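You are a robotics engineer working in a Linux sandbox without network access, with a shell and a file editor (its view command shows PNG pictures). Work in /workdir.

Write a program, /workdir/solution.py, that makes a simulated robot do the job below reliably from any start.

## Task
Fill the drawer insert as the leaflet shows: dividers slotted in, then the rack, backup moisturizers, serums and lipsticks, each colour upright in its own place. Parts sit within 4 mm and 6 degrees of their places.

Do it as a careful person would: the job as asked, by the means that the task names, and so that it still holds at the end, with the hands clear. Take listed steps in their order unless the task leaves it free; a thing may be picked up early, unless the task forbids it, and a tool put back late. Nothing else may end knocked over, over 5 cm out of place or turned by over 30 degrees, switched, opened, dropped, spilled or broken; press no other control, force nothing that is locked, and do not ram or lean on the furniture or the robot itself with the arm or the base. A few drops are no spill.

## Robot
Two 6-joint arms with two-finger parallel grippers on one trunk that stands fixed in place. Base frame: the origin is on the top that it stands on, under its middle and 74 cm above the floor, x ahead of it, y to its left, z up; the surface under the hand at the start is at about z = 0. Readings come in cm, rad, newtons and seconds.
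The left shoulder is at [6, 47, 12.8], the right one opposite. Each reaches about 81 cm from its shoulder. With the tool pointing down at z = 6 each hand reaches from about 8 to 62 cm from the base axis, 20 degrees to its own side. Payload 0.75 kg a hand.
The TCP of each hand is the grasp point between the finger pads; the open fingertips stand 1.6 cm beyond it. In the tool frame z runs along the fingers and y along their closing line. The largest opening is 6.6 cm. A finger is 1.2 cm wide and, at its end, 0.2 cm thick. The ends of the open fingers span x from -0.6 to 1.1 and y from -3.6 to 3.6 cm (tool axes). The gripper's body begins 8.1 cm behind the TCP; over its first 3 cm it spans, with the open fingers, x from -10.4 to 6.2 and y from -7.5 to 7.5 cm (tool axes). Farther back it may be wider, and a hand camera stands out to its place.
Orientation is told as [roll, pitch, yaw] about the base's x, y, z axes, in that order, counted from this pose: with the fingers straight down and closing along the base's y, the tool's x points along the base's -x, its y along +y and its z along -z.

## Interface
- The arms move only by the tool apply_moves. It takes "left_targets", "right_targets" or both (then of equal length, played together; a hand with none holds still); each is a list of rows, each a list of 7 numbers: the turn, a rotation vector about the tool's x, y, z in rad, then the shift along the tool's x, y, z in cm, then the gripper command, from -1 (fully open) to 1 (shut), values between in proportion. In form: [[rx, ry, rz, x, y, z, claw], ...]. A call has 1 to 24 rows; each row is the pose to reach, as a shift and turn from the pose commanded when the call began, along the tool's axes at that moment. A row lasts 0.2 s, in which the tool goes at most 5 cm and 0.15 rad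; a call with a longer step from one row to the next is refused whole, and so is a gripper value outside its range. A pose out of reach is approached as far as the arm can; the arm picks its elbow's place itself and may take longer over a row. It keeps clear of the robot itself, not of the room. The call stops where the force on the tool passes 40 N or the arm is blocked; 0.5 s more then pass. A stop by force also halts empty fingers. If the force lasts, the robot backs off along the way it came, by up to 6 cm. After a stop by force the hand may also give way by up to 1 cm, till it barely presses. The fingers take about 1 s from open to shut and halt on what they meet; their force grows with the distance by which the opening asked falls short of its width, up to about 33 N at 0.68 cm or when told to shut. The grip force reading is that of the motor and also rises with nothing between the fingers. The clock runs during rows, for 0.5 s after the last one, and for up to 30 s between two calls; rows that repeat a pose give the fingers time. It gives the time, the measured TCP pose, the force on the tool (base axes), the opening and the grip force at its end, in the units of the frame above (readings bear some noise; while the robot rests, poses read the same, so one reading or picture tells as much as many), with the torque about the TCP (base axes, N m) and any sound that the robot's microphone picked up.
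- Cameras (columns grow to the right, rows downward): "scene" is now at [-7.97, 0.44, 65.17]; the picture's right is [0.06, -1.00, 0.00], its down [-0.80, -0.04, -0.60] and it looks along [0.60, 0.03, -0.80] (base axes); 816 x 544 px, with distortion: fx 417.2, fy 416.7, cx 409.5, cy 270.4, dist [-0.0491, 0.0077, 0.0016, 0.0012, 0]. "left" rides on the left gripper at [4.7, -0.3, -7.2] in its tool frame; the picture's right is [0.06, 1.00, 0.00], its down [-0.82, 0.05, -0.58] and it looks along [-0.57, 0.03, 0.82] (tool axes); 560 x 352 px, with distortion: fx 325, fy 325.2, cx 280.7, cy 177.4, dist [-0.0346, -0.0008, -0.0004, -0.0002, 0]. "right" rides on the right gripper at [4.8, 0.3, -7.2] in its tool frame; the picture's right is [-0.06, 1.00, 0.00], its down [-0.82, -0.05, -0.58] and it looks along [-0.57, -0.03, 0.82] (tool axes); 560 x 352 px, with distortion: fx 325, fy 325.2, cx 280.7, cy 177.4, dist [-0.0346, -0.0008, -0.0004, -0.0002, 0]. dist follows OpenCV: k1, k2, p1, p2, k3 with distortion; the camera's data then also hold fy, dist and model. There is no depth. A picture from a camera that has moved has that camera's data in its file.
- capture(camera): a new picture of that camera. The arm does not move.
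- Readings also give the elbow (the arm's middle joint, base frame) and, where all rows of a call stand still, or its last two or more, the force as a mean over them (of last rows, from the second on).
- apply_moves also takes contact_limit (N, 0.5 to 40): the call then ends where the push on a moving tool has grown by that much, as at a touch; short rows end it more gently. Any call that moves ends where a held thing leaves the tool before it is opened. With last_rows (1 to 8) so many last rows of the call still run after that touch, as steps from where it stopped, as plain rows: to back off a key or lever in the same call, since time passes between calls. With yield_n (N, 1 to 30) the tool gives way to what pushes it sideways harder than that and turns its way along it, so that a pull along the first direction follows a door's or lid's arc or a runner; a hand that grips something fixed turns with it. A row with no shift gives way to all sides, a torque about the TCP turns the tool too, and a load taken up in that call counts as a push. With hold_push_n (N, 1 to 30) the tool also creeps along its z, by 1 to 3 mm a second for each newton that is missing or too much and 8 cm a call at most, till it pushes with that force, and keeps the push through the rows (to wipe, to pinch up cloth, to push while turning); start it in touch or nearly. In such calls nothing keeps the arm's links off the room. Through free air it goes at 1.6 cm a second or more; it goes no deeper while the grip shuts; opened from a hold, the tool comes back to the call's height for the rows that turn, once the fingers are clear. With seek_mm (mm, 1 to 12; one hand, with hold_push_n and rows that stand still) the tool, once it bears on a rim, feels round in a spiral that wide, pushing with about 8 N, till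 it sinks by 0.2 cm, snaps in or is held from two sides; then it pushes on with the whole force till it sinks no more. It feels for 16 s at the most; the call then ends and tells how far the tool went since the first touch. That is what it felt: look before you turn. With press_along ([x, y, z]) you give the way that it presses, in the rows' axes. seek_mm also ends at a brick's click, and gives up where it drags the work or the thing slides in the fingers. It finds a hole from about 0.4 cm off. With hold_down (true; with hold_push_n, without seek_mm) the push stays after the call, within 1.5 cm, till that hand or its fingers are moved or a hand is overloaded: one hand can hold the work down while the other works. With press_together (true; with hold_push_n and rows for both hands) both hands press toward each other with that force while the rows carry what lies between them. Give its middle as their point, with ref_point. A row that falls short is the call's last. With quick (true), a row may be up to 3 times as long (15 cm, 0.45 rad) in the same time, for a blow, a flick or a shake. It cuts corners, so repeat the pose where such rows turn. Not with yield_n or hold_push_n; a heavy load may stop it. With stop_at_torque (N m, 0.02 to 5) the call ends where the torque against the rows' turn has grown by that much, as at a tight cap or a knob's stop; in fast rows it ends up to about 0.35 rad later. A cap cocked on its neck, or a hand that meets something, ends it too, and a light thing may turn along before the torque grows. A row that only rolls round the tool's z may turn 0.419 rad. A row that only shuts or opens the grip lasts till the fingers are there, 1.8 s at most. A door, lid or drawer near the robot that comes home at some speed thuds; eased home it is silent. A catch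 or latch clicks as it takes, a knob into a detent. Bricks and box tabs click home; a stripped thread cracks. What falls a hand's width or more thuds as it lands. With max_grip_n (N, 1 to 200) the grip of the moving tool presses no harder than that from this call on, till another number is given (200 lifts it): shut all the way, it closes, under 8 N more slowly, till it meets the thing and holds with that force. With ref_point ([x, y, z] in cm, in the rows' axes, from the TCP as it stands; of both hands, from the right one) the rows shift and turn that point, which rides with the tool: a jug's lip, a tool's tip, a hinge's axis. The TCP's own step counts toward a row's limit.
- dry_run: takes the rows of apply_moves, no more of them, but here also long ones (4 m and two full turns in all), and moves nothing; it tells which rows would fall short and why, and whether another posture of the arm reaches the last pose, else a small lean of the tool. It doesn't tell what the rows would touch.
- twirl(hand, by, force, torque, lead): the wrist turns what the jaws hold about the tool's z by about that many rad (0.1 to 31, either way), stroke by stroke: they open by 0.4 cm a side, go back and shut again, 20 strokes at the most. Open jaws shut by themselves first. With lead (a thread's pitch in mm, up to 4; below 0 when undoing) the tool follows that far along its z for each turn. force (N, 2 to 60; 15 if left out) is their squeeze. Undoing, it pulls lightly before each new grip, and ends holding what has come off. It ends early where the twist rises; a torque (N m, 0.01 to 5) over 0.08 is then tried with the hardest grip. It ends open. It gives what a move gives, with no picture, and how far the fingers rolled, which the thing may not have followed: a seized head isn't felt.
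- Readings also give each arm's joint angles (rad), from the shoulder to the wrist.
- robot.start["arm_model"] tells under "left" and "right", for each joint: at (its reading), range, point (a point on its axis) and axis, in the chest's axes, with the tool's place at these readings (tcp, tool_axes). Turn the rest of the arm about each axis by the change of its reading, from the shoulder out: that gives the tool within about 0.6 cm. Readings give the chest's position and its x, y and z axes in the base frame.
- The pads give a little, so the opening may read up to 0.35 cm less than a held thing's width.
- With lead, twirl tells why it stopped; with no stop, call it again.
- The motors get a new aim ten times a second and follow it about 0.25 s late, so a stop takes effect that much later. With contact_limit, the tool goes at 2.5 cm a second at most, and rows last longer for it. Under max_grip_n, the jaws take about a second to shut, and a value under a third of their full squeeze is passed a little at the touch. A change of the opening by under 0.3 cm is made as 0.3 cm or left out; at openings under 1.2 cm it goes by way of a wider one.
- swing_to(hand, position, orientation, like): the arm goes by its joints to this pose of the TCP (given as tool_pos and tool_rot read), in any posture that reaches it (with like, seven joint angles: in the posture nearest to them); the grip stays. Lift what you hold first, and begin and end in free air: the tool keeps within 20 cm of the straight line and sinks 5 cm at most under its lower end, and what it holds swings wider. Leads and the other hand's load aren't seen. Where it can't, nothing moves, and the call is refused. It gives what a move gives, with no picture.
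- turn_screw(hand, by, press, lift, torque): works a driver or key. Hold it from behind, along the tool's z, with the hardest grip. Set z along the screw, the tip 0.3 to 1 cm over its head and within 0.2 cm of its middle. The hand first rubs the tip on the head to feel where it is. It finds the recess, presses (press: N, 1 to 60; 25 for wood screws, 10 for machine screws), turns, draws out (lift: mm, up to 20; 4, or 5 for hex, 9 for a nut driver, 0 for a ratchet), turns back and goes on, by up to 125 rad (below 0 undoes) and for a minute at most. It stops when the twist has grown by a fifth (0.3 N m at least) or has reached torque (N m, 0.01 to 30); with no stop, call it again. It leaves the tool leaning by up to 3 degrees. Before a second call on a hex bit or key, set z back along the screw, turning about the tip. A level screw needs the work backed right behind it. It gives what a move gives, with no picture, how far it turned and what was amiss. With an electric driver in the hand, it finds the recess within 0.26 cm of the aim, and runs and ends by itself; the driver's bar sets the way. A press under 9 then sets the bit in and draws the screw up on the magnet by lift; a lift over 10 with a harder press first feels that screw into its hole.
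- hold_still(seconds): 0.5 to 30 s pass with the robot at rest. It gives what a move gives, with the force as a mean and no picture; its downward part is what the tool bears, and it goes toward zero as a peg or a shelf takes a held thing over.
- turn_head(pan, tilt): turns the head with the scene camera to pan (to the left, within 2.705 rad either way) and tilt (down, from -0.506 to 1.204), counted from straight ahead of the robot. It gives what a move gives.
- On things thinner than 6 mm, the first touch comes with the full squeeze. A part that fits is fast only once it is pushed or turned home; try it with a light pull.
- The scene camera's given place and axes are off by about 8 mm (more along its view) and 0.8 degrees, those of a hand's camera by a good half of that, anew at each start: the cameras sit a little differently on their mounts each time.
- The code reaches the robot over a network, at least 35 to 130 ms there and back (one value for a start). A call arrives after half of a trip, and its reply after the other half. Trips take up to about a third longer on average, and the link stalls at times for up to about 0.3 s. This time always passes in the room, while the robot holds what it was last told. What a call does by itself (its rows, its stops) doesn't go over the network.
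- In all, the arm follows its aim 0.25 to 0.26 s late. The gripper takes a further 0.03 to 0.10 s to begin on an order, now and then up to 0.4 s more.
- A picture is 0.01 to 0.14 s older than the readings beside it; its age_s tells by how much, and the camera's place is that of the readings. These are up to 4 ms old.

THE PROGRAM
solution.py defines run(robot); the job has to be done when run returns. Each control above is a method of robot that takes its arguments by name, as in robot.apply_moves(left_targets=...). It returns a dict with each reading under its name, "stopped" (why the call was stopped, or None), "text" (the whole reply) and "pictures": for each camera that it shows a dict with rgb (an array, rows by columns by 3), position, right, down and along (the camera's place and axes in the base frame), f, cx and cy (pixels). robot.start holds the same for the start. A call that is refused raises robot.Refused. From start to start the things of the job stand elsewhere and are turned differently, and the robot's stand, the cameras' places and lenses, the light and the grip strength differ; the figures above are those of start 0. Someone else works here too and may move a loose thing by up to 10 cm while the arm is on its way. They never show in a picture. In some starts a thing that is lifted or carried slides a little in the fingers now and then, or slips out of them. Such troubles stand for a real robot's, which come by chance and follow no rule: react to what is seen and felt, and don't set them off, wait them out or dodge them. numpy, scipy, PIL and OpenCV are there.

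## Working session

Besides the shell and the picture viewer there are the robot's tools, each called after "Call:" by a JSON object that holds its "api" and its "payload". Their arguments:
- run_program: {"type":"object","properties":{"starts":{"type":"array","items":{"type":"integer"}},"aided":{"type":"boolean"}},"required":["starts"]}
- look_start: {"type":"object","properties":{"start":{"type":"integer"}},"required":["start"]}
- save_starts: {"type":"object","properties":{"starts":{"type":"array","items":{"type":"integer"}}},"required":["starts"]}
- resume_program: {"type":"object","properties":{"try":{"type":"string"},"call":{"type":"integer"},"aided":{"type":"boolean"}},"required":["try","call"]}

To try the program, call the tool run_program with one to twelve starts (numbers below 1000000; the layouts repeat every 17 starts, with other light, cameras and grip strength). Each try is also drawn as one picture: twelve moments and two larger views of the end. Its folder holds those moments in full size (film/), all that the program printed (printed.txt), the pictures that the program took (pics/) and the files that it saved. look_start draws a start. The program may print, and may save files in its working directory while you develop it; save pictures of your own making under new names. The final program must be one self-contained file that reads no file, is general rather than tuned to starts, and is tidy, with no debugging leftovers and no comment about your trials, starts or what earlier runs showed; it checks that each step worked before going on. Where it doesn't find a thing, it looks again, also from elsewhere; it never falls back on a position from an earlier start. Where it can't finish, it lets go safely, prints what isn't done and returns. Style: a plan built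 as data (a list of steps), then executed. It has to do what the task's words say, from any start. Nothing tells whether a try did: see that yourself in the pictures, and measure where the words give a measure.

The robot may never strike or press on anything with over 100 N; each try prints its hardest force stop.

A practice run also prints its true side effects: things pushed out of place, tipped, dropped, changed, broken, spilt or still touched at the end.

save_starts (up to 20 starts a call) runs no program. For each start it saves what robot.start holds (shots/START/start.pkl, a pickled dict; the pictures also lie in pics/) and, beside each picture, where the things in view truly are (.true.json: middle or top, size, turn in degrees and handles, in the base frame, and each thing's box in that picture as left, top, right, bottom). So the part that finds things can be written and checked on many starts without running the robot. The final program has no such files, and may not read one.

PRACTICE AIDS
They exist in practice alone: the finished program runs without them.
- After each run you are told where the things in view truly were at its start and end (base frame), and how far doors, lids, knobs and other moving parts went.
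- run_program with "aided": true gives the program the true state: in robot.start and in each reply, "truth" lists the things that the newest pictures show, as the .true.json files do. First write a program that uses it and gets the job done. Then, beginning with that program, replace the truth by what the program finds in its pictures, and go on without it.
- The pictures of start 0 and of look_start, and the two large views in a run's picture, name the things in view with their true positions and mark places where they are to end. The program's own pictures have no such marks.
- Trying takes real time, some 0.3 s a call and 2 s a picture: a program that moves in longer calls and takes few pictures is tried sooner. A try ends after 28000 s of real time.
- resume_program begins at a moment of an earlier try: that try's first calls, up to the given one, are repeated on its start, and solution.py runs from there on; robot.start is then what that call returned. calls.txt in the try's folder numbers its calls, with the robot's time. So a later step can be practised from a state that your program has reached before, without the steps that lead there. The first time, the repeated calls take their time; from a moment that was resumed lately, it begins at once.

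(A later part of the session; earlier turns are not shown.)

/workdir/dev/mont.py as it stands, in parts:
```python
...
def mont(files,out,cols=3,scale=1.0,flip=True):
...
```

```bash
cd /workdir; cat src/a_geometry.py src/b_models.py src/c_vision.py
```

```text
import cv2
import numpy as np
from scipy.spatial.transform import Rotation

# ----------------------------------------------------------------------------
# Poses (4 x 4 matrices, cm and rad)
# ----------------------------------------------------------------------------

UP = np.array([0.0, 0.0, 1.0])
TOOL_DOWN = np.diag([-1.0, 1.0, -1.0])


def rot_x(a):
    c, s = np.cos(a), np.sin(a)
    return np.array([[1.0, 0, 0], [0, c, -s], [0, s, c]])


def rot_y(a):
    c, s = np.cos(a), np.sin(a)
    return np.array([[c, 0, s], [0, 1.0, 0], [-s, 0, c]])


def rot_z(a):
    c, s = np.cos(a), np.sin(a)
    return np.array([[c, -s, 0], [s, c, 0], [0, 0, 1.0]])


def rot_exp(w):
    return cv2.Rodrigues(np.array(w, float))[0]


def rot_log(R):
    return Rotation.from_matrix(R).as_rotvec()


def pose(p=(0, 0, 0), R=None):
    T = np.eye(4)
    T[:3, 3] = p
    if R is not None:
        T[:3, :3] = R
    return T


def inverse(T):
    return pose(-T[:3, :3].T @ T[:3, 3], T[:3, :3].T)


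def apply(T, points):
    return np.asarray(points, float) @ T[:3, :3].T + T[:3, 3]


def shifted(T, d):
    return pose(T[:3, 3] + d, T[:3, :3])


def nudged(T, d):
    """T shifted by d[:3] and turned about its origin by d[3:], both in the outer axes."""
    return pose(T[:3, 3] + d[:3], rot_exp(d[3:]) @ T[:3, :3])


def offset(T, base):
    """The nudge that takes base to T."""
    return np.r_[T[:3, 3] - base[:3, 3], rot_log(T[:3, :3] @ base[:3, :3].T)]


def lever(r):
    """Carries a nudge over to a point that lies r from the first one."""
    M = np.eye(6)
    M[:3, 3:] = [[0, r[2], -r[1]], [-r[2], 0, r[0]], [r[1], -r[0], 0]]
    return M


def unit(v):
    v = np.asarray(v, float)
    return v / np.maximum(np.linalg.norm(v, axis=-1, keepdims=True), 1e-12)


def norm(v):
    return float(np.linalg.norm(v))


def wrap(a):
    return (a + np.pi) % (2 * np.pi) - np.pi


def heading(v):
    return float(np.arctan2(v[1], v[0]))


def angle_between(a, b):
    return float(np.arccos(np.clip(unit(a) @ unit(b), -1, 1)))


def turn_onto(a, b):
    """The shortest rotation that takes direction a to direction b."""
    axis = np.cross(a, b)
    if norm(axis) < 1e-9:
        axis = np.cross(a, [0.6, 0.8, 0.1])
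    return rot_exp(unit(axis) * angle_between(a, b))


def spread(shift, turn):
    """A covariance of a nudge from its standard deviations."""
    return np.diag(np.r_[np.ones(3) * shift, np.ones(3) * turn] ** 2)
# ----------------------------------------------------------------------------
# What the things look like
# ----------------------------------------------------------------------------


def tones(rgb):
    """Log brightness, yellowness and redness: their differences don't depend on the light."""
    r, g, b = np.moveaxis(np.log(np.asarray(rgb, np.float32) + 12), -1, 0)
    return np.stack([(r + g + b) / 3, (r + g) / 2 - b, r - g], -1)


# The three tones of each material next to a grey one, and how far they stray.
COLOURS = {
    'unknown': ((0.1, 0.08, 0.04), (0.8, 0.3, 0.25)),
    'table': ((0.35, 0.19, 0.14), (0.18, 0.05, 0.04)),
    'mat': ((0.0, 0.02, 0.01), (0.22, 0.04, 0.03)),
    'wood': ((0.3, 0.3, 0.14), (0.13, 0.05, 0.03)),
    'groove': ((-0.2, 0.33, 0.15), (0.4, 0.1, 0.05)),
    'label': ((-0.3, -0.08, -0.19), (0.2, 0.08, 0.08)),
    'divider': ((0.55, 0.0, 0.0), (0.2, 0.07, 0.04)),
    'rack': ((0.55, 0.03, 0.01), (0.15, 0.04, 0.03)),
    'hole': ((0.1, 0.06, 0.02), (0.35, 0.08, 0.06)),
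    'robot': ((-1.0, 0.0, 0.0), (0.35, 0.1, 0.08)),
}
MATERIAL = {name: k for k, name in enumerate(COLOURS)}
TONES = np.array([c for c, _ in COLOURS.values()])
TONE_SPREADS = np.array([s for _, s in COLOURS.values()])
TONE_NOISE = np.array([0.025, 0.03, 0.025])
SIDE_SHADE = 0.3
DROP_SHADE = 0.15


class Shape:
    """A solid made of boxes (x, y and z ranges) and of cones that stand along z."""

    GRAIN = 0.12

    def __init__(self, boxes=(), rounds=()):
        self.boxes = np.array([[min(b[k]) for k in range(3)] + [max(b[k]) for k in range(3)] for b in boxes]).reshape(-1, 6)
        self.box_materials = np.array([MATERIAL[b[3]] for b in boxes], int)
        self.rounds = np.array([r[:6] for r in rounds], float).reshape(-1, 6)
        self.round_materials = np.array([MATERIAL[r[6]] for r in rounds], int)
        hulls = list(self.boxes) + [[x - max(a, b), y - max(a, b), z0, x + max(a, b), y + max(a, b), z1]
                                    for x, y, z0, z1, a, b in self.rounds]
        self.low, self.high = np.min(hulls, 0)[:3], np.max(hulls, 0)[3:]
        self.middle, self.radius = (self.low + self.high) / 2, norm(self.high - self.low) / 2
        self._fixed = None

    def _line(self, a, b):
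        count = max(1, int(round(norm(b - a) / self.GRAIN)))
        t = (np.arange(count)[:, None] + 0.5) / count
        return a + t * (b - a), np.tile((b - a) / count, (count, 1))

    def _sharp_edges(self):
        for box in self.boxes:
            corners = box.reshape(2, 3)
            for k in range(3):
                if corners[1, k] - corners[0, k] > 0.25:
                    for i, j in ((0, 0), (0, 1), (1, 0), (1, 1)):
                        a, b = corners.copy()
                        a[k - 1] = b[k - 1] = corners[i, k - 1]
                        a[k - 2] = b[k - 2] = corners[j, k - 2]
                        yield self._line(a, b)
        for x, y, z, r in sorted({(x, y, z, r) for x, y, *zr in self.rounds for z, r in zip(zr[:2], zr[2:])}):
            count = max(6, int(2 * np.pi * r / self.GRAIN))
            a = np.arange(count) * 2 * np.pi / count
            yield (np.c_[x + r * np.cos(a), y + r * np.sin(a), z + 0 * a],
                   np.c_[-np.sin(a), np.cos(a), 0 * a] * 2 * np.pi * r / count)

    def outline(self, eye):
        """Points on all edges and on the flanks as seen from eye, and the step along each."""
        if self._fixed is None:
            self._fixed = tuple(np.concatenate(x) for x in zip(*self._sharp_edges()))
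        parts = [self._fixed]
        for x, y, z0, z1, r0, r1 in self.rounds:
            level = (r0 + (r1 - r0) * (eye[2] - z0) / (z1 - z0)) / max(np.hypot(eye[0] - x, eye[1] - y), 1e-6)
            if abs(level) < 1 and z1 - z0 > 0.1:
                for a in heading(eye - [x, y, 0]) + np.array([1, -1]) * np.arccos(level):
                    out = np.array([np.cos(a), np.sin(a), 0])
                    parts.append(self._line([x, y, z0] + out * (r0 + 0.004), [x, y, z1] + out * (r1 + 0.004)))
        return tuple(np.concatenate(x) for x in zip(*parts))


class Thing:
    def __init__(self, name, shape, T=None):
        self.name, self.shape, self.T = name, shape, T


# The insert: its origin is under its middle, x points to its back wall.
RIM, FLOOR = 3.7, 0.8
OUTER, INNER = (10.3, 14.9), (9.42, 14.0)
GROOVE_DEPTH = 0.41
LONG_GROOVES, SHORT_GROOVES = (2.755, -3.24), (7.1, 0.0, -7.1)


def insert_shape():
    (X, Y), (x, y), skin, tall = OUTER, INNER, 0.004, (0.07, RIM)
    boxes = [((-x, x), (-y, y), (0.07, FLOOR), 'wood'), ((-X - 0.03, -X), (-4.82, 4.82), (0.87, 2.96), 'label')]
    for s in (1, -1):
        boxes += [((s * x, s * X), (-Y, Y), tall, 'wood'), ((-X, X), (s * y, s * Y), tall, 'wood')]
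        boxes += [((g - 0.237, g + 0.237), (s * (y - skin), s * (y + GROOVE_DEPTH)), (FLOOR, RIM + skin), 'groove')
                  for g in LONG_GROOVES]
    boxes += [((x - skin, x + GROOVE_DEPTH), (g - 0.237, g + 0.237), (FLOOR, RIM + skin), 'groove') for g in SHORT_GROOVES]
    return Shape(boxes)
# ----------------------------------------------------------------------------
# Pictures, and fitting the models' edges to them
# ----------------------------------------------------------------------------


class View:
    """A picture and the pose of the camera that took it."""

    def __init__(self, camera, picture):
        self.camera = camera
        self.rgb = np.asarray(picture['rgb'], np.float32)
        self.smooth = cv2.GaussianBlur(self.rgb, (0, 0), 0.6)
        self.size = np.array(self.rgb.shape[1::-1])
        self.focal = np.array([picture['f'], picture.get('fy', picture['f'])], float)
        self.centre = np.array([picture['cx'], picture['cy']], float)
        self.dist = np.array(picture.get('dist', np.zeros(5)), float)
        u, _, vt = np.linalg.svd(np.array([picture[k] for k in ('right', 'down', 'along')], float).T)
        self.told = pose(picture['position'], u @ vt)
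        self.T = self.told.copy()
        self.hidden = np.zeros(self.rgb.shape[:2], bool)

    def _bend(self, xy):
        k1, k2, p1, p2, k3 = self.dist
        x, y = xy[..., 0], xy[..., 1]
        r2 = np.minimum(x * x + y * y, 3.0)
        k = 1 + r2 * (k1 + r2 * (k2 + r2 * k3))
        return np.stack([x * k + 2 * p1 * x * y + p2 * (r2 + 2 * x * x),
                         y * k + p1 * (r2 + 2 * y * y) + 2 * p2 * x * y], -1)

    def project(self, points):
        """Pixels and depths of points of the base frame."""
        c = (np.asarray(points, float) - self.T[:3, 3]) @ self.T[:3, :3]
        z = c[..., 2]
        return self._bend(c[..., :2] / np.maximum(z, 0.3)[..., None]) * self.focal + self.centre, z

    def rays(self, pixels):
        want = (np.asarray(pixels, float) - self.centre) / self.focal
        xy = want.copy()
        for _ in range(6):
            xy += want - self._bend(xy)
        return unit(np.concatenate([xy, np.ones_like(xy[..., :1])], -1)) @ self.T[:3, :3].T

    def shows(self, pixels, depth, margin=3):
        ok = (depth > 1) & np.all((pixels > margin) & (pixels < self.size - 1 - margin), -1)
        index = np.where(ok[..., None], pixels, 0).round().astype(int)
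        return ok & ~self.hidden[index[..., 1], index[..., 0]]

    def sample(self, pixels, image=None):
        image = self.smooth if image is None else image
        flat = np.asarray(pixels, np.float32).reshape(-1, 2)
        count = len(flat)
        flat = np.concatenate([flat, np.zeros((512 - count % 512, 2), np.float32)]).reshape(-1, 512, 2)
        out = cv2.remap(image, flat, None, cv2.INTER_LINEAR, borderMode=cv2.BORDER_REPLICATE)
        return out.reshape((-1,) + image.shape[2:])[:count].reshape(np.shape(pixels)[:-1] + image.shape[2:])


def _hit_boxes(boxes, origin, rays):
    inv = 1 / np.where(np.abs(rays) < 1e-9, 1e-9, rays)
    near = []
    far = np.inf
    for k in range(3):
        a = (boxes[:, k] - origin[k]) * inv[:, k, None]
        b = (boxes[:, k + 3] - origin[k]) * inv[:, k, None]
        near.append(np.minimum(a, b))
        far = np.minimum(far, np.maximum(a, b))
    enter = np.maximum(np.maximum(near[0], near[1]), near[2])
    enter = np.where((enter <= far) & (enter > 0), enter, np.inf)
    rows, first = np.arange(len(rays)), enter.argmin(1)
    axis = np.stack([n[rows, first] for n in near], 1).argmax(1)
    return enter[rows, first], first, np.eye(3)[axis] * -np.sign(rays)


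def _hit_rounds(rounds, origin, rays):
    cx, cy, z0, z1, r0, r1 = rounds.T
    slope = (r1 - r0) / (z1 - z0)
    ox, oy, r = origin[0] - cx, origin[1] - cy, r0 + slope * (origin[2] - z0)
    dx, dy, dz = (rays[:, k, None] for k in range(3))
    dz = np.where(np.abs(dz) < 1e-9, 1e-9, dz)
    a = dx * dx + dy * dy - (slope * dz) ** 2
    a = np.where(np.abs(a) < 1e-12, 1e-12, a)
    b = ox * dx + oy * dy - r * slope * dz
    disc = b * b - a * (ox * ox + oy * oy - r * r)
    side = (-b - np.sqrt(np.maximum(disc, 0))) / a
    z = origin[2] + side * dz
    side = np.where((disc > 0) & (side > 0) & (z >= z0) & (z <= z1), side, np.inf)
    cap = (np.where(dz < 0, z1, z0) - origin[2]) / dz
    inside = (ox + cap * dx) ** 2 + (oy + cap * dy) ** 2 <= np.where(dz < 0, r1, r0) ** 2
    cap = np.where(inside & (cap > 0), cap, np.inf)
    enter = np.minimum(side, cap)
    rows, first = np.arange(len(rays)), enter.argmin(1)
    depth = enter[rows, first]
    at = origin + rays * np.where(np.isfinite(depth), depth, 0)[:, None]
    outward = unit(np.c_[unit(at[:, :2] - rounds[first, :2]), -slope[first]])
    on_cap = cap[rows, first] < side[rows, first]
    return depth, first, np.where(on_cap[:, None], UP * -np.sign(dz), outward)


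def cast(things, origin, rays):
    """What the rays meet first: distance, material, surface normal and the thing's index."""
    n = len(rays)
    depth, material = np.full(n, np.inf), np.full(n, MATERIAL['unknown'])
    normal, owner = np.tile(UP, (n, 1)), np.full(n, -1)
    for index, thing in enumerate(things):
        shape, R = thing.shape, thing.T[:3, :3]
        to_middle = apply(thing.T, shape.middle) - origin
        near = np.flatnonzero(to_middle @ to_middle - (rays @ to_middle) ** 2 < shape.radius ** 2)
        if not len(near):
            continue
        local_origin, local = (origin - thing.T[:3, 3]) @ R, rays[near] @ R
        for solids, kinds, hit in ((shape.boxes, shape.box_materials, _hit_boxes),
                                   (shape.rounds, shape.round_materials, _hit_rounds)):
            if len(solids):
                t, which, n_local = hit(solids, local_origin, local)
                closer = t < depth[near]
                at = near[closer]
                depth[at], material[at], owner[at] = t[closer], kinds[which[closer]], index
                normal[at] = n_local[closer] @ R.T
    return depth, material, normal, owner


HOLLOW_TRUST = 0.5


class Edges:
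    """Points on the visible edges of a thing, each with the steps in the picture that may be it."""

    CHOICES = 4

    def __init__(self, view, thing, things, step=5.0):
        self.view, self.thing = view, thing
        eye = view.T[:3, 3]
        points, tangents = thing.shape.outline(apply(inverse(thing.T), eye))
        pixels, depth = view.project(apply(thing.T, points))
        along = view.project(apply(thing.T, points + tangents))[0] - pixels
        length = np.linalg.norm(along, axis=1)
        keep = view.shows(pixels, depth) & (length > 0.25 * np.linalg.norm(tangents, axis=1) * view.focal[0] / np.maximum(depth, 1))
        keep &= np.diff(np.floor(np.cumsum(np.where(keep, np.minimum(length / step, 1), 0))), prepend=0) > 0
        index = np.flatnonzero(keep)
        pixels, across = pixels[index], unit(along[index]) @ [[0, 1.0], [-1.0, 0]]
        to_point = apply(thing.T, points[index]) - eye
        reach = np.linalg.norm(to_point, axis=1)
        rays = np.concatenate([unit(to_point), view.rays(pixels - 1.3 * across), view.rays(pixels + 1.3 * across)])
        t, material, normal, _ = (np.split(x, 3) for x in cast(things, eye, rays))
        differs = (material[1] != material[2]) | (np.sum(normal[1] * normal[2], 1) < 0.7)
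        drop = np.minimum(t[1], 500) - np.minimum(t[2], 500)
        drop = np.sign(drop) * (np.abs(drop) > 1.0 + 0.02 * reach)
        keep = (t[0] > reach - 0.06) & (differs | (drop != 0))
        tone = [TONES[material[k]] + np.outer(SIDE_SHADE * (np.maximum(normal[k][:, 2], 0) - 1), [1, 0, 0]) for k in (1, 2)]
        self.index, self.across = index[keep], across[keep]
        self.points = points[self.index]
        self.sides = np.stack([material[1], material[2]], 1)[keep]
        self.change = (tone[1] - tone[0] + np.outer(drop * DROP_SHADE, [1, 0, 0]))[keep]
        self.leeway = (TONE_SPREADS[material[1]] ** 2 + TONE_SPREADS[material[2]] ** 2)[keep]
        self.trust = np.where(t[1] + t[2] < 2 * reach, HOLLOW_TRUST, 1.0)[keep]
        self.leeway[:, 0] += 0.03 * (np.sum((normal[1] - normal[2]) ** 2, 1) + np.abs(drop))[keep]

    def __len__(self):
        return len(self.points)

    def search(self, reach):
        """Finds the steps within reach pixels and how much each looks like the expected one."""
        view, n = self.view, len(self)
        pixels = view.project(apply(self.thing.T, self.points))[0]
        s = np.arange(-reach - 3, reach + 3.1, 0.5)
        line = pixels[:, None] + s[:, None] * self.across[:, None]
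        along = (self.across @ [[0, 1.0], [-1.0, 0]])[:, None]
        profile = sum(view.sample(line + k * along) for k in (-2, -1, 0, 1, 2)) / 5
        slope = np.linalg.norm(profile[:, 7:-5] - profile[:, 5:-7], axis=2)
        tone = tones(profile)
        change = tone[:, 12:] - tone[:, :-12]
        change[..., 0] = tone[:, 10:-2, 0] - tone[:, 2:-10, 0]
        leeway = self.leeway[:, None] + (0.25 * self.change[:, None]) ** 2
        miss = np.sum((change - self.change[:, None]) ** 2 / leeway, 2)
        strength = np.sum((change / TONE_NOISE) ** 2, 2)
        rival = cv2.dilate(slope, np.ones((1, 13), np.uint8))
        crisp = slope - 0.5 * cv2.blur(slope, (13, 1))
        crisp = np.maximum(crisp, 0) ** 2
        weight = (1 + miss / 6) ** -3 * strength / (strength + 9) * crisp / (crisp + 6 + (0.2 * rival) ** 2)
        before, at, after = slope[:, :-2], slope[:, 1:-1], slope[:, 2:]
        peak = (at > before) & (at >= after) & view.shows(line[:, 7:-7], np.full((n, 1), 9.0), 1)
        weight = np.where(peak, weight[:, 1:-1], 0)
        place = s[7:-7] + 0.25 * np.clip((before - after) / np.minimum(before - 2 * at + after, -1e-6), -1, 1)
        best = np.argsort(-weight, 1)[:, :self.CHOICES + reach // 8]
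        self.weight = np.take_along_axis(weight, best, 1)
        self.found = np.take_along_axis(place, best, 1) + np.sum(pixels * self.across, 1)[:, None]

    def misses(self):
        """Distances to the steps found, and their change with a nudge of the thing and of the camera."""
        world = apply(self.thing.T, self.points)
        pixels = self.view.project(world + np.r_[np.zeros((1, 3)), np.eye(3) * 0.01][:, None])[0]
        level = np.sum(pixels * self.across, 2)
        grad = (level[1:] - level[0]).T / 0.01
        by_thing = np.c_[grad, np.cross(world - self.thing.T[:3, 3], grad)]
        by_camera = -np.c_[grad, np.cross(world - self.view.T[:3, 3], grad)]
        trust = self.trust[:, None]
        return (self.found - level[0][:, None]) * trust, by_thing * trust, by_camera * trust

    def support(self, width=1.0):
        """For each point, how well the picture bears it out (0 to 1)."""
        if not len(self):
            return np.zeros(0)
        near = np.exp(-0.5 * (self.misses()[0] / width) ** 2)
        return np.max(np.minimum(self.weight * 4, 1) * near, 1)


EDGE_NOISE = 0.9
OUTLIER = 0.02


def _settle(miss, weight, J, start, info, mean, widths):
    """Robust least squares in which each point leans on the steps near it."""
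    x, H = start, info
    for width in widths:
        r = miss - (J @ x)[:, None]
        p = weight * np.exp(-0.5 * (r / width) ** 2)
        p /= p.sum(1, keepdims=True) + OUTLIER
        noise = max(width, EDGE_NOISE) ** 2
        H = (J * p.sum(1)[:, None]).T @ J / noise + info
        x = x + np.linalg.solve(H, J.T @ np.sum(p * r, 1) / noise + info @ (mean - x))
    return x, H


def _merit(miss, weight, J, x, info, mean, width):
    r = miss[:, :, None] - (J @ x.T)[:, None]
    p = np.sum(weight[:, :, None] * np.exp(-0.5 * (r / width) ** 2), 1)
    return 0.5 * np.log1p(p / OUTLIER).sum(0) - 0.5 * np.sum((x - mean) @ info * (x - mean), 1)


def fit(pairs, things, free, rounds=3, step=5.0):
    """Moves views and things till the things' edges lie on the pictures' edges.

    pairs: (view, thing) to match. free: (view or thing, covariance of its present pose).
    Returns the edges of the last round and the covariance of all free poses."""
    slots = {id(item): slice(6 * k, 6 * k + 6) for k, (item, _) in enumerate(free)}
    priors = [item.T.copy() for item, _ in free]
    size = 6 * len(free)
    prior_cov = np.zeros((size, size))
    for item, cov in free:
        prior_cov[slots[id(item)], slots[id(item)]] = cov
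    info, cov = np.linalg.inv(prior_cov), prior_cov
    random = np.random.default_rng(0)
    edges = []

    def system():
        rows = [e.misses() for e in edges]
        J = np.zeros((sum(map(len, edges)), size))
        at = 0
        for e, (_, by_thing, by_camera) in zip(edges, rows):
            for item, part in ((e.thing, by_thing), (e.view, by_camera)):
                if id(item) in slots:
                    J[at:at + len(e), slots[id(item)]] = part
            at += len(e)
        return np.concatenate([r[0] for r in rows]), np.concatenate([e.weight for e in edges]), J

    for turn in range(rounds):
        edges = [e for e in (Edges(view, thing, things, step) for view, thing in pairs) if len(e)]
        if not edges:
            break
        for e in edges:
            e.search(2)
        J = system()[2]
        doubt = np.sqrt(np.percentile(np.sum(J @ prior_cov * J, 1), 80)) * 0.25 ** turn
        for e in edges:
            e.search(int(np.clip(3 * doubt + 3, 4, 70)))
        miss, weight, J = system()
        mean = np.concatenate([offset(T, item.T) for T, (item, _) in zip(priors, free)])
        starts, width = [np.zeros(size)], float(np.clip(doubt, 1.2, 3.0))
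        if doubt > 1.2:
            few = slice(None, None, max(1, len(J) // 300))
            tries = random.normal(size=(int(min(1500, 60 * doubt)), size)) @ np.linalg.cholesky(prior_cov).T * 0.35 ** turn
            width = max(1.5, 0.3 * doubt)
            order = np.argsort(-_merit(miss[few], weight[few], J[few], tries, info, mean, width))
            starts += list(tries[order[:int(min(12, 3 + doubt))]])
        results = []
        for hop in range(3 if doubt > 1.2 else 1):
            widths = np.r_[np.geomspace(width, 0.8, 7), 0.7, 0.7]
            results += [_settle(miss, weight, J, x, info, mean, widths) for x in starts]
            merits = _merit(miss, weight, J, np.array([r[0] for r in results]), info, mean, 0.8)
            x, H = results[int(np.argmax(merits))]
            results, width = [(x, H)], min(width, 2.0)
            wider = np.linalg.cholesky(np.linalg.inv(info + (H - info) * min(0.1, 0.6 / len(J))))
            starts = x + random.normal(size=(8, size)) @ wider.T
        cov = np.linalg.inv(H)
        for item, _ in free:
            item.T = nudged(item.T, x[slots[id(item)]])
    return edges, cov
```

```bash
cd /workdir; cat dev/base0.py dev/lib.py dev/t3.py dev/camposes.py dev/bundle.py
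```

```text
import numpy as np, cv2, pickle, time
from scipy.spatial.transform import Rotation as Rot
R0=np.diag([-1.,1,-1])
def rpy2R(r): return Rot.from_euler('xyz',r).as_matrix()@R0
def R2rpy(R): return Rot.from_matrix(R@R0).as_euler('xyz')
class Bot:
    def __init__(s,robot):
        s.r=robot; s.last=robot.start; s.log=[]
        s.cmd={h:s.pose(h) for h in('left','right')}
        s.grip={'left':-1,'right':-1}
    def pose(s,h): return np.array(s.last[h+'_tool_pos'],float),rpy2R(s.last[h+'_tool_rot'])
    def move(s,h,p,rpy=None,grip=None,step=4.,hold=0,**kw):
        p0,Ra=s.cmd[h]; R=Ra if rpy is None else rpy2R(rpy)
        if grip is not None: s.grip[h]=grip
        d=Ra.T@(np.array(p,float)-p0); w=Rot.from_matrix(Ra.T@R).as_rotvec()
        n=int(max(1,np.ceil(np.linalg.norm(d)/step),np.ceil(np.linalg.norm(w)/0.14)))
        rows=[[*(w*i/n),*(d*i/n),s.grip[h]] for i in range(1,n+1)]
        rows+= [rows[-1]]*hold
        t=time.time()
        s.last=s.r.apply_moves(**{h+'_targets':[[float(x) for x in r] for r in rows]},**kw)
        s.cmd[h]=(np.array(p,float),R)
        q,Rq=s.pose(h)
        pass
        return s.last
    def snap(s,c,name=None):
        r=s.r.capture(camera=c)
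        s.log.append(dict(name=name,cam=c,reply={k:v for k,v in r.items() if k!='pictures'},pic=dict(r['pictures'][c]),last={k:v for k,v in s.last.items() if k!='pictures'},cmd=dict(s.cmd)))
        return r
    def save(s): pickle.dump(s.log,open('log.pkl','wb'))
def Rz(a): c,s=np.cos(a),np.sin(a); return np.array([[c,-s,0],[s,c,0],[0,0,1.]])
def Ry(a): c,s=np.cos(a),np.sin(a); return np.array([[c,0,s],[0,1.,0],[-s,0,c]])
def Rx(a): c,s=np.cos(a),np.sin(a); return np.array([[1.,0,0],[0,c,-s],[0,s,c]])
SH={'left':np.array([6,47,12.8]),'right':np.array([6,-47,12.8])}
def canon(h,q):
    q=np.array(q,float)[[0,1,3,4,5,6]]
    return q*([-1,1,1,-1,1,-1] if h=='left' else 1)
def fk(h,q):
    R1=Rz(q[0])@Ry(q[1]);R2=R1@Ry(q[2]);R=R2@Rz(q[3])@Ry(q[4])@Rz(q[5])
    return SH[h]+R1@[5.955,0,30.]+R2@[0,0,30.]+R@[0,0,19.975],R
def ik(h,p,R):
    w=p-R[:,2]*19.975-SH[h];q0=np.arctan2(w[1],w[0]);r=np.hypot(w[0],w[1]);d=np.hypot(r,w[2])
    a=np.hypot(5.955,30);off=np.arctan2(5.955,30)
    c=(d*d-a*a-900)/(60*a)
    if abs(c)>1: return None
    e=np.arccos(c);q1=np.arctan2(r,w[2])-np.arctan2(30*np.sin(e),a+30*np.cos(e))-off;q2=e+off
    M=(Rz(q0)@Ry(q1+q2)).T@R
    return np.array([q0,q1,q2,np.arctan2(M[1,2],M[0,2]),np.arccos(np.clip(M[2,2],-1,1)),np.arctan2(M[2,1],-M[2,0])])
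def jac(h,q):
    p,R=fk(h,q);J=np.zeros((6,6))
    for i in range(6):
        d=np.zeros(6);d[i]=1e-5;p2,R2=fk(h,q+d);J[:3,i]=(p2-p)/1e-5/100;J[3:,i]=Rot.from_matrix(R2@R.T).as_rotvec()/1e-5
    return J
import glob,os,pickle,sys,time,json
_src=''
for _f in sorted(glob.glob('/workdir/src/*.py')): exec(compile(open(_f).read(),_f,'exec'))
np.set_printoptions(precision=3,suppress=True,linewidth=170)
def draw(view,edges,scale=2,flip=None,crop=None):
    im=np.ascontiguousarray(np.clip(view.rgb[...,::-1],0,255).astype(np.uint8))
    im=cv2.resize(im,None,fx=scale,fy=scale,interpolation=cv2.INTER_CUBIC)
    for e in edges:
        if e.view is not view: continue
        px=view.project(apply(e.thing.T,e.points))[0]; s=e.support() if hasattr(e,'weight') else np.ones(len(px))
        for p,k in zip(px,s):
            cv2.circle(im,tuple(int(v) for v in np.round(((p+.5)*scale-.5)*16)),10 if scale<3 else 18,(0,255,0) if k>.4 else (0,0,255),-1,cv2.LINE_AA,4)
    if crop is not None: im=im[int(crop[1]*scale):int(crop[3]*scale),int(crop[0]*scale):int(crop[2]*scale)]
    if view.camera!='scene' if flip is None else flip: im=im[::-1,::-1]
    return np.ascontiguousarray(im)
def tile(ims,cols,out):
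    ims=list(ims);H=max(i.shape[0] for i in ims);W=max(i.shape[1] for i in ims)
    ims=[np.pad(i,((0,H-i.shape[0]),(0,W-i.shape[1]),(0,0))) for i in ims]
    while len(ims)%cols: ims.append(ims[0]*0)
    cv2.imwrite(out,np.vstack([np.hstack(ims[i:i+cols]) for i in range(0,len(ims),cols)]))
exec(open('/workdir/dev/lib.py').read());import base0 as B;from plot import *
from scipy.optimize import least_squares
out=pickle.load(open('dev/camposes.pkl','rb'))
MT={'left':pose((4.75,-.3,-7.2),rot_exp([-.4905,-.4618,1.4595])),'right':pose((4.74,.28,-7.19),rot_exp([-.4695,-.4985,1.5743]))}
ps=[]
for run in('004_start1','004_start3','004_start5'):
  for h in('left','right'):
    o=[e for e in out[run] if e['h']==h]
    Tr=[pose(e['last'][h+'_tool_pos'],B.rpy2R(e['last'][h+'_tool_rot'])) for e in o]
    M=[inverse(a)@e['told'] for a,e in zip(Tr,o)];Mm=nudged(M[0],np.mean([offset(m,M[0]) for m in M],0))
    T=[e['told']@inverse(Mm) for e in o];q=np.array([B.ik(h,t[:3,3],t[:3,:3]) for t in T])
    def res(x,raw=False):
        r=[]
        for e,qq in zip(o,q):
            d=offset(e['T'],pose(*B.fk(h,qq+x[:6]))@Mm@pose(x[6:9],rot_exp(x[9:12])))
            r.append(d if raw else d/np.r_[[.1]*3,[.004]*3])
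        return np.array(r) if raw else np.r_[np.ravel(r),x[:6]/.05,x[6:9]/.4,x[9:12]/.01]
    x=least_squares(res,np.zeros(12),loss='soft_l1').x;r=res(x,True)
    print(run,h,x[:6],x[6:9],x[9:],'rms',r.std(0))
    qt=np.array([B.ik(h,t[:3,3],t[:3,:3]) for t in [e['T']@inverse(Mm@pose(x[6:9],rot_exp(x[9:12]))) for e in o]])
    dq=np.diff(q,axis=0,prepend=q[:1])
    ps.append((q,dq,qt-q-x[:6]))
grid([panel([(p[0][:,j],p[2][:,j]) for p in ps],f'dq{j} vs q') for j in range(6)]+[panel([(p[1][:,j],p[2][:,j]) for p in ps],f'dq{j} vs step') for j in range(6)],6,'v/a.png')
exec(open('/workdir/dev/lib.py').read())
GROUND=Thing('table',Shape([((-12,68),(-58,62),(-3,0),'table'),((18.5,50.5),(-38,47),(0,.9),'mat')]),pose())
src=open('dev/calib_insert.py').read();exec(src[src.index('def dark_mask'):src.index("if __name__")])
ins=Thing('insert',insert_shape(),pose((39.7,5.4,.9)))
out={}
for run in('004_start1','004_start3','004_start5','005_start1','005_start3'):
    out[run]=[];prev=None
    for e in pickle.load(open(f'runs/{run}/log.pkl','rb')):
        if e['name'] not in('insert','step'): continue
        v=View(e['cam'],e['pic']); v.hidden=dark_mask(v)
        ed,cov=fit([(v,ins)],[GROUND,ins],[(v,spread(.5,.04))],rounds=4)
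        out[run].append(dict(h=e['cam'],T=v.T,told=v.told,cov=cov,sup=ed[0].support().mean(),last=e['last'],cmd=e['cmd']))
    print(run,np.round([o['sup'] for o in out[run]],2).min(),np.sqrt(np.diag(out[run][0]['cov'])))
pickle.dump(out,open('dev/camposes.pkl','wb'))
exec(open('/workdir/dev/lib.py').read())
def bundle(P,sig,build,items,iters=8,widths=(3,2.5,2,1.5,1.2,1,.8,.8),verbose=True,step=4):
    """items: (view, thing, things, free_item, cov). build(P)->Shape. shared params P; the free item (view or thing) has 6 dof."""
    P0=dict(P);keys=[k for k in P if sig.get(k,.3)>0];n=len(keys)
    for it in range(iters):
        w=widths[min(it,len(widths)-1)]
        S=build(P); D=[build({**P,k:P[k]+1e-5}) for k in keys]
        A=np.diag([1/sig.get(k,.3)**2 for k in keys]);b=A@np.array([P0[k]-P[k] for k in keys]);back=[];sup=[]
        for v,th,things,fr,cov,T0 in items:
            th.shape=S
            e=Edges(v,th,things,step)
            if len(e)<10: continue
            e.search(int(3*w+2)); miss,Jt,Jc=e.misses(); J=Jc if fr is v else Jt
            eye=apply(inverse(th.T),v.T[:3,3]);base=S.outline(eye)[0]
            Jp=np.zeros((len(e),n))
            for k,Sk in enumerate(D):
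                o=Sk.outline(eye)[0]
                if len(o)==len(base): Jp[:,k]=np.sum(((o-base)[e.index]/1e-5)@th.T[:3,:3].T*Jt[:,:3],1)
            p=e.weight*np.exp(-.5*(miss/w)**2);p/=p.sum(1,keepdims=True)+OUTLIER
            W=p.sum(1);r=(p*miss).sum(1);info=np.linalg.inv(cov)
            H=(J*W[:,None]).T@J+info;g=J.T@r+info@offset(T0,fr.T);C=(J*W[:,None]).T@Jp;Hi=np.linalg.inv(H)
            A+=(Jp*W[:,None]).T@Jp-C.T@Hi@C;b+=Jp.T@r-C.T@Hi@g;back.append((fr,Hi,g,C));sup.append(e.support().mean())
        d=np.linalg.solve(A,b)*1.3
        for k,x in zip(keys,d): P[k]+=x
        for fr,Hi,g,C in back: fr.T=nudged(fr.T,Hi@(g-C@d))
        if verbose and (it==iters-1): print(it,round(np.mean(sup),3),{k:round(float(P[k]),3) for k in keys})
    return P
```

View /workdir/start0/pics/000_scene.png

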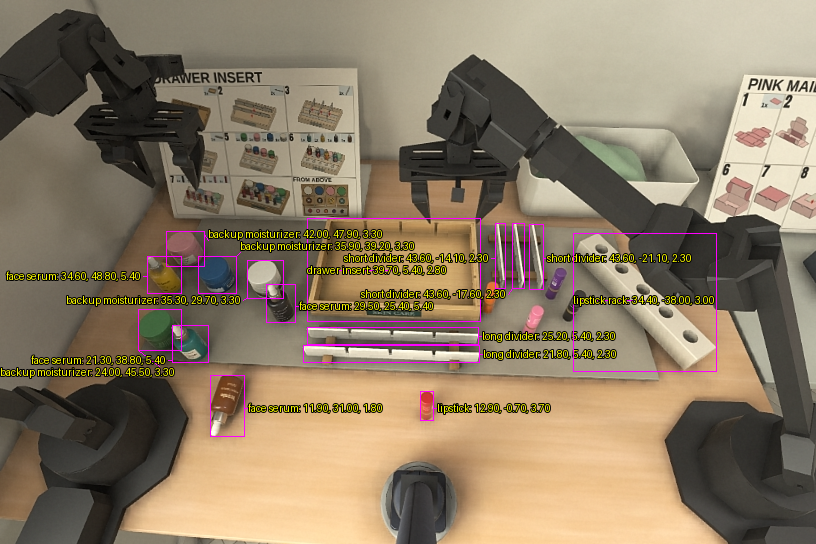

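```bash
cd /workdir; cat dev/mont.py dev/plot.py dev/calib_insert.py; ls shots/0 shots/0/pics; cat shots/0/pics/*scene*.true.json | python3 -c "
import json,sys
d=json.load(sys.stdin)
for t in (d if isinstance(d,list) else d.get('things',d)): print(t)
"; ls runs/002_start11 runs/002_start11/film; cat solution.py | tail -40
```

```text
import sys,cv2,numpy as np,glob,os
def mont(files,out,cols=3,scale=1.0,flip=True):
    ims=[]
    for f in files:
        im=cv2.imread(f)
        if flip and 'scene' not in f and im.shape[1]==560: im=im[::-1,::-1].copy()
        if scale!=1: im=cv2.resize(im,None,fx=scale,fy=scale,interpolation=cv2.INTER_CUBIC if scale>1 else cv2.INTER_AREA)
        cv2.putText(im,os.path.basename(f)[:-4],(5,15),0,0.5,(0,255,255),1)
        ims.append(im)
    H=max(i.shape[0] for i in ims);W=max(i.shape[1] for i in ims)
    ims=[np.pad(i,((0,H-i.shape[0]),(0,W-i.shape[1]),(0,0))) for i in ims]
    while len(ims)%cols: ims.append(ims[0]*0)
    cv2.imwrite(out,np.vstack([np.hstack(ims[i:i+cols]) for i in range(0,len(ims),cols)]))
if __name__=='__main__':
    mont(sys.argv[4:],sys.argv[1],int(sys.argv[2]),float(sys.argv[3]))
import cv2,numpy as np
COL=[(0,0,220),(0,150,0),(220,0,0),(0,150,200),(180,0,180),(160,160,0),(0,0,0),(120,120,120)]
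def panel(series,title='',W=270,H=220,line=False):
    im=np.full((H,W,3),255,np.uint8)
    X=np.concatenate([np.ravel(s[0]) for s in series]);Y=np.concatenate([np.ravel(s[1]) for s in series])
    x0,x1,y0,y1=X.min(),X.max()+1e-9,Y.min(),Y.max()+1e-9
    f=lambda x,y:(int(8+(x-x0)/(x1-x0)*(W-16)),int(H-16-(y-y0)/(y1-y0)*(H-34)))
    cv2.line(im,f(x0,0),f(x1,0),(200,200,200));cv2.line(im,f(0,y0),f(0,y1),(200,200,200))
    for k,(x,y) in enumerate(series):
        P=[f(a,b) for a,b in zip(x,y)]
        for p in P: cv2.circle(im,p,2 if not line else 1,COL[k%8],-1)
        if line: cv2.polylines(im,[np.array(P)],False,COL[k%8])
    cv2.putText(im,f'{title} y[{y0:.3g},{y1:.3g}]',(3,12),0,.4,(0,0,0));cv2.putText(im,f'x[{x0:.3g},{x1:.3g}]',(3,H-3),0,.4,(0,0,0))
    cv2.rectangle(im,(0,0),(W-1,H-1),(0,0,0));return im
def grid(ps,cols,out):
    ps=list(ps)
    while len(ps)%cols: ps.append(ps[0]*0)
    cv2.imwrite(out,np.vstack([np.hstack(ps[i:i+cols]) for i in range(0,len(ps),cols)]))
exec(open('/workdir/dev/lib.py').read())
PAR=dict(X=10.3,Y=14.9,H=3.7,xi=9.3,xf=-9.3,yi=13.9,floor=.5,g1=-3.1,g2=3.1,gy=7.0,gw=.27,gd=.5,lw=4.5,l0=1.,l1=2.8,ch=.12)
def insert_shape(P):
    X,Y,H,xi,xf,yi,fl,g1,g2,gy,gw,gd,lw,l0,l1,ch=[P[k] for k in PAR]
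    b=[((xf,xi),(-yi,yi),(0,fl),'wood'),((-X,xf),(-Y,Y),(0,H),'wood'),((xi,X),(-Y,Y),(0,H),'wood')]
    b+=[((-X,X),(s*yi,s*Y),(0,H),'wood') for s in(1,-1)]
    e=.004
    for w,z in((gw,(fl,H-.15)),(gw+ch,(H-.15,H+e))):
        b+=[((g-w,g+w),(s*(yi-e),s*(yi+gd)),z,'groove') for g in(g1,g2) for s in(1,-1)]
        b+=[((xi-e,xi+gd),(g-w,g+w),z,'groove') for g in(-gy,0,gy)]
    b+=[((-X-.03,-X),(-lw,lw),(l0,l1),'label')]
    return Shape(b)
GROUND=Thing('table',Shape([((-12,68),(-58,62),(-3,0),'table'),((18.5,50.5),(-38,47),(0,.9),'mat')]),pose())
def dark_mask(v):
    t=tones(cv2.GaussianBlur(v.rgb,(0,0),1.5)); ref=np.percentile(t[...,0],85)
    m=((t[...,0]<ref-.75)).astype(np.uint8); m=cv2.morphologyEx(m,cv2.MORPH_OPEN,np.ones((11,11)))
    n,lab=cv2.connectedComponents(m); keep=np.isin(lab,[l for l in(lab[330,110],lab[330,450],lab[200,10],lab[200,550]) if l])
    return cv2.dilate(keep.astype(np.uint8),np.ones((9,9)))>0
if __name__=='__main__':
    ins=Thing('insert',insert_shape(PAR),pose((39.7,5.4,.9)))
    log=pickle.load(open('runs/004_start1/log.pkl','rb'))
    ims=[]
    for e in [e for e in log if e['name']=='insert'][1::11]:
        v=View(e['cam'],e['pic']); v.hidden=dark_mask(v); t=time.time()
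        ed,cov=fit([(v,ins)],[GROUND,ins],[(v,spread(.7,.04))],rounds=4)
        print(time.time()-t,offset(v.T,v.told),len(ed[0]),ed[0].support().mean())
        ims.append(draw(v,ed,1.5))
    tile(ims,2,'v/a.png')
shots/0:
pics
start.pkl

shots/0/pics:
000_left.json
000_left.png
000_left.true.json
000_right.json
000_right.png
000_right.true.json
000_scene.json
000_scene.png
000_scene.true.json
{'name': 'drawer insert', 'centre': [39.7, 5.4, 2.8], 'size': [29.8, 20.6, 3.7], 'yaw': -90.0, 'tilt': 0, 'foot_top_z': [0.9, 4.6], 'box': [307, 218, 480, 321]}
{'name': 'long divider', 'centre': [25.2, 5.4, 2.3], 'size': [28.7, 0.4, 2.8], 'yaw': -90.0, 'tilt': 0, 'foot_top_z': [0.9, 3.7], 'box': [307, 327, 478, 344]}
{'name': 'long divider', 'centre': [21.8, 5.4, 2.3], 'size': [28.7, 0.4, 2.8], 'yaw': -90.0, 'tilt': 0, 'foot_top_z': [0.9, 3.7], 'box': [303, 345, 479, 362]}
{'name': 'short divider', 'centre': [43.6, -14.1, 2.3], 'size': [14.1, 0.4, 2.8], 'yaw': 0.0, 'tilt': 0, 'foot_top_z': [0.9, 3.7], 'box': [495, 223, 505, 288]}
{'name': 'short divider', 'centre': [43.6, -17.6, 2.3], 'size': [14.1, 0.4, 2.8], 'yaw': 0.0, 'tilt': 0, 'foot_top_z': [0.9, 3.7], 'box': [512, 223, 524, 288]}
{'name': 'short divider', 'centre': [43.6, -21.1, 2.3], 'size': [14.1, 0.4, 2.8], 'yaw': 0.0, 'tilt': 0, 'foot_top_z': [0.9, 3.7], 'box': [529, 224, 543, 289]}
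{'name': 'backup moisturizer', 'centre': [35.3, 29.7, 3.3], 'size': [5.4, 5.4, 4.8], 'yaw': -59.0, 'tilt': 0, 'foot_top_z': [0.9, 5.7], 'box': [247, 260, 283, 298]}
{'name': 'backup moisturizer', 'centre': [35.9, 39.2, 3.3], 'size': [5.4, 5.4, 4.8], 'yaw': -147.0, 'tilt': 0, 'foot_top_z': [0.9, 5.7], 'box': [198, 256, 236, 293]}
{'name': 'backup moisturizer', 'centre': [42.0, 47.9, 3.3], 'size': [5.4, 5.4, 4.8], 'yaw': -84.0, 'tilt': 0, 'foot_top_z': [0.9, 5.7], 'box': [166, 231, 204, 266]}
{'name': 'backup moisturizer', 'centre': [24.0, 45.5, 3.3], 'size': [5.4, 5.4, 4.8], 'yaw': 75.0, 'tilt': 0, 'foot_top_z': [0.9, 5.7], 'box': [138, 309, 181, 350]}
{'name': 'face serum', 'centre': [11.9, 31.0, 1.8], 'size': [3.7, 3.7, 9.0], 'yaw': 88.0, 'tilt': 90, 'foot_top_z': [-0.8, 4.4], 'box': [210, 375, 244, 436]}
{'name': 'face serum', 'centre': [29.5, 25.4, 5.4], 'size': [3.7, 3.7, 9.0], 'yaw': -83.0, 'tilt': 0, 'foot_top_z': [0.9, 9.9], 'box': [266, 284, 295, 322]}
{'name': 'face serum', 'centre': [34.6, 48.8, 5.4], 'size': [3.7, 3.7, 9.0], 'yaw': -82.0, 'tilt': 0, 'foot_top_z': [0.9, 9.9], 'box': [147, 256, 181, 293]}
{'name': 'face serum', 'centre': [21.3, 38.8, 5.4], 'size': [3.7, 3.7, 9.0], 'yaw': -89.0, 'tilt': 0, 'foot_top_z': [0.9, 9.9], 'box': [172, 325, 208, 362]}
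{'name': 'lipstick rack', 'centre': [34.4, -38.0, 3.0], 'size': [27.7, 4.7, 4.2], 'yaw': 30.0, 'tilt': 0, 'foot_top_z': [0.9, 5.1], 'box': [573, 233, 716, 371]}
{'name': 'lipstick', 'centre': [12.9, -0.7, 3.7], 'size': [1.9, 1.9, 7.4], 'yaw': 45.0, 'tilt': 0, 'foot_top_z': [0.0, 7.4], 'box': [420, 391, 433, 420]}
runs/002_start11:
pics
def run(robot):
    b=Bot(robot)
    hist=[]
    def keep(h,tag): hist.append((h,b.cmd[h],{k:v for k,v in b.last.items() if k not in('pictures','text','truth')},tag))
    def mv(h,*a,tag='',**k): b.move(h,*a,**k); keep(h,tag)
    def still(h,t,tag=''): b.last=robot.hold_still(seconds=t); keep(h,tag)
    mv('right',[25,-40,32],[0,0,0]); mv('left',[25,42,32],[0,0,0]); b.snap('scene')
    if robot.start['left_tool_pos'][0]>31 and robot.start['left_tool_pos'][0]<32:
        mv('right',[20,-20,36],[0,0,0])
        for yaw in(0,1.57):
            mv('right',[24,-6,30],[0,-.0,yaw]); b.snap('scene','grip')
        mv('right',[25,-20,30],[0,0,0]); mv('right',[25,-20,30],[0,0,1.57])
        mv('left',[25,15,25],[0,-.5,-1.57]); mv('left',[25,6,30],[0,-.9,-1.57])
        for g in(-1,.8):
            for yaw in (1.57,0.8,0,-1.0):
                mv('right',[25,-20,30],[0,0,yaw],grip=g,hold=4); b.snap('left','grip')
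        mv('right',[25,-20,30],[0,0,0],grip=-1)
        mv('left',[25,20,25],[0,0,0]); mv('right',[25,-40,32],[0,0,0])
        for p,r in(([45,12,7.5],[0,0,0]),([47.5,12,7.5],[0,0,0]),([46,12,9],[0,-.4,0]),([36,12,9],[0,0,0]),([36,16,7.5],[0,0,1.2]),([42.5,19,7.5],[0,0,0]),([25,12,6.5],[0,0,0]),([21,12,6.5],[0,0,0])):
            mv('left',p,r); b.snap('left','close')
        mv('left',[22,12,20]); mv('left',[25,42,32],[0,0,0])
        mv('right',[36,-34,20],[0,0,0])
        for p,r in(([36,-34.6,8.5],[0,0,0]),([42,-34.6,8.5],[0,0,0]),([43,-32,9],[0,0,1.57]),([44,-24,8],[0,-.3,1.57])):
            mv('right',p,r); b.snap('right','close')
        mv('right',[40,-24,20])
    else:
        h='left'; r=[0,-.25,-1.57]
        mv(h,[34,20,25],[0,-.25,-.8]); p=np.array([38,12,16.]); mv(h,p,r,tag='arrive')
        for i in range(4): still(h,.5,'still')
        for i in range(3): still(h,3,'still')
        b.snap(h,'step')
        for ax in range(3):
            for sg in(1,-1,-1,1):
                for i in range(4):
                    p=p+np.eye(3)[ax]*sg*.2; mv(h,p,r,tag=f'ax{ax}'); b.snap(h,'step')
        for ax in range(3):
            for sg in(1,-1,-1,1):
                for i in range(3):
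                    r=np.array(r)+np.eye(3)[ax]*sg*.012; mv(h,p,r,tag=f'rot{ax}'); b.snap(h,'step')
    b.save(); pickle.dump(hist,open('hist.pkl','wb'))ls: cannot access 'runs/002_start11/film': No such file or directory
```

```bash
cd /workdir; ls runs/005_start2/pics | grep png | tr '\n' ' '; echo; ls runs/003_start2/pics | grep png | tr '\n' ' '; rm -f v/a.png v/b.png; python3 - <<'E'
import sys; sys.path.insert(0,'dev')
from mont import mont
import glob
f=sorted(glob.glob('runs/005_start2/pics/*.png'))
mont(f[-6:],'v/a.png',3,1.0)
mont(f[1:3],'v/b.png',2,1.0)
print(f)
E
```

```text
000_left.png 000_right.png 000_scene.png 003_scene.png 006_scene.png 008_scene.png 016_left.png 018_left.png 021_left.png 023_left.png 026_left.png 028_left.png 031_left.png 033_left.png 040_left.png 042_left.png 044_left.png 046_left.png 049_left.png 051_left.png 053_left.png 056_left.png 062_right.png 064_right.png 067_right.png 069_right.png 
000_left.png 000_right.png 000_scene.png 003_scene.png 005_left.png 007_left.png 009_left.png 012_left.png 015_left.png 018_left.png 020_left.png 025_right.png 028_right.png 030_right.png 034_right.png 036_right.png 038_right.png ['runs/005_start2/pics/000_left.png', 'runs/005_start2/pics/000_right.png', 'runs/005_start2/pics/000_scene.png', 'runs/005_start2/pics/003_scene.png', 'runs/005_start2/pics/006_scene.png', 'runs/005_start2/pics/008_scene.png', 'runs/005_start2/pics/016_left.png', 'runs/005_start2/pics/018_left.png', 'runs/005_start2/pics/021_left.png', 'runs/005_start2/pics/023_left.png', 'runs/005_start2/pics/026_left.png', 'runs/005_start2/pics/028_left.png', 'runs/005_start2/pics/031_left.png', 'runs/005_start2/pics/033_left.png', 'runs/005_start2/pics/040_left.png', 'runs/005_start2/pics/042_left.png', 'runs/005_start2/pics/044_left.png',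 'runs/005_start2/pics/046_left.png', 'runs/005_start2/pics/049_left.png', 'runs/005_start2/pics/051_left.png', 'runs/005_start2/pics/053_left.png', 'runs/005_start2/pics/056_left.png', 'runs/005_start2/pics/062_right.png', 'runs/005_start2/pics/064_right.png', 'runs/005_start2/pics/067_right.png', 'runs/005_start2/pics/069_right.png']
```

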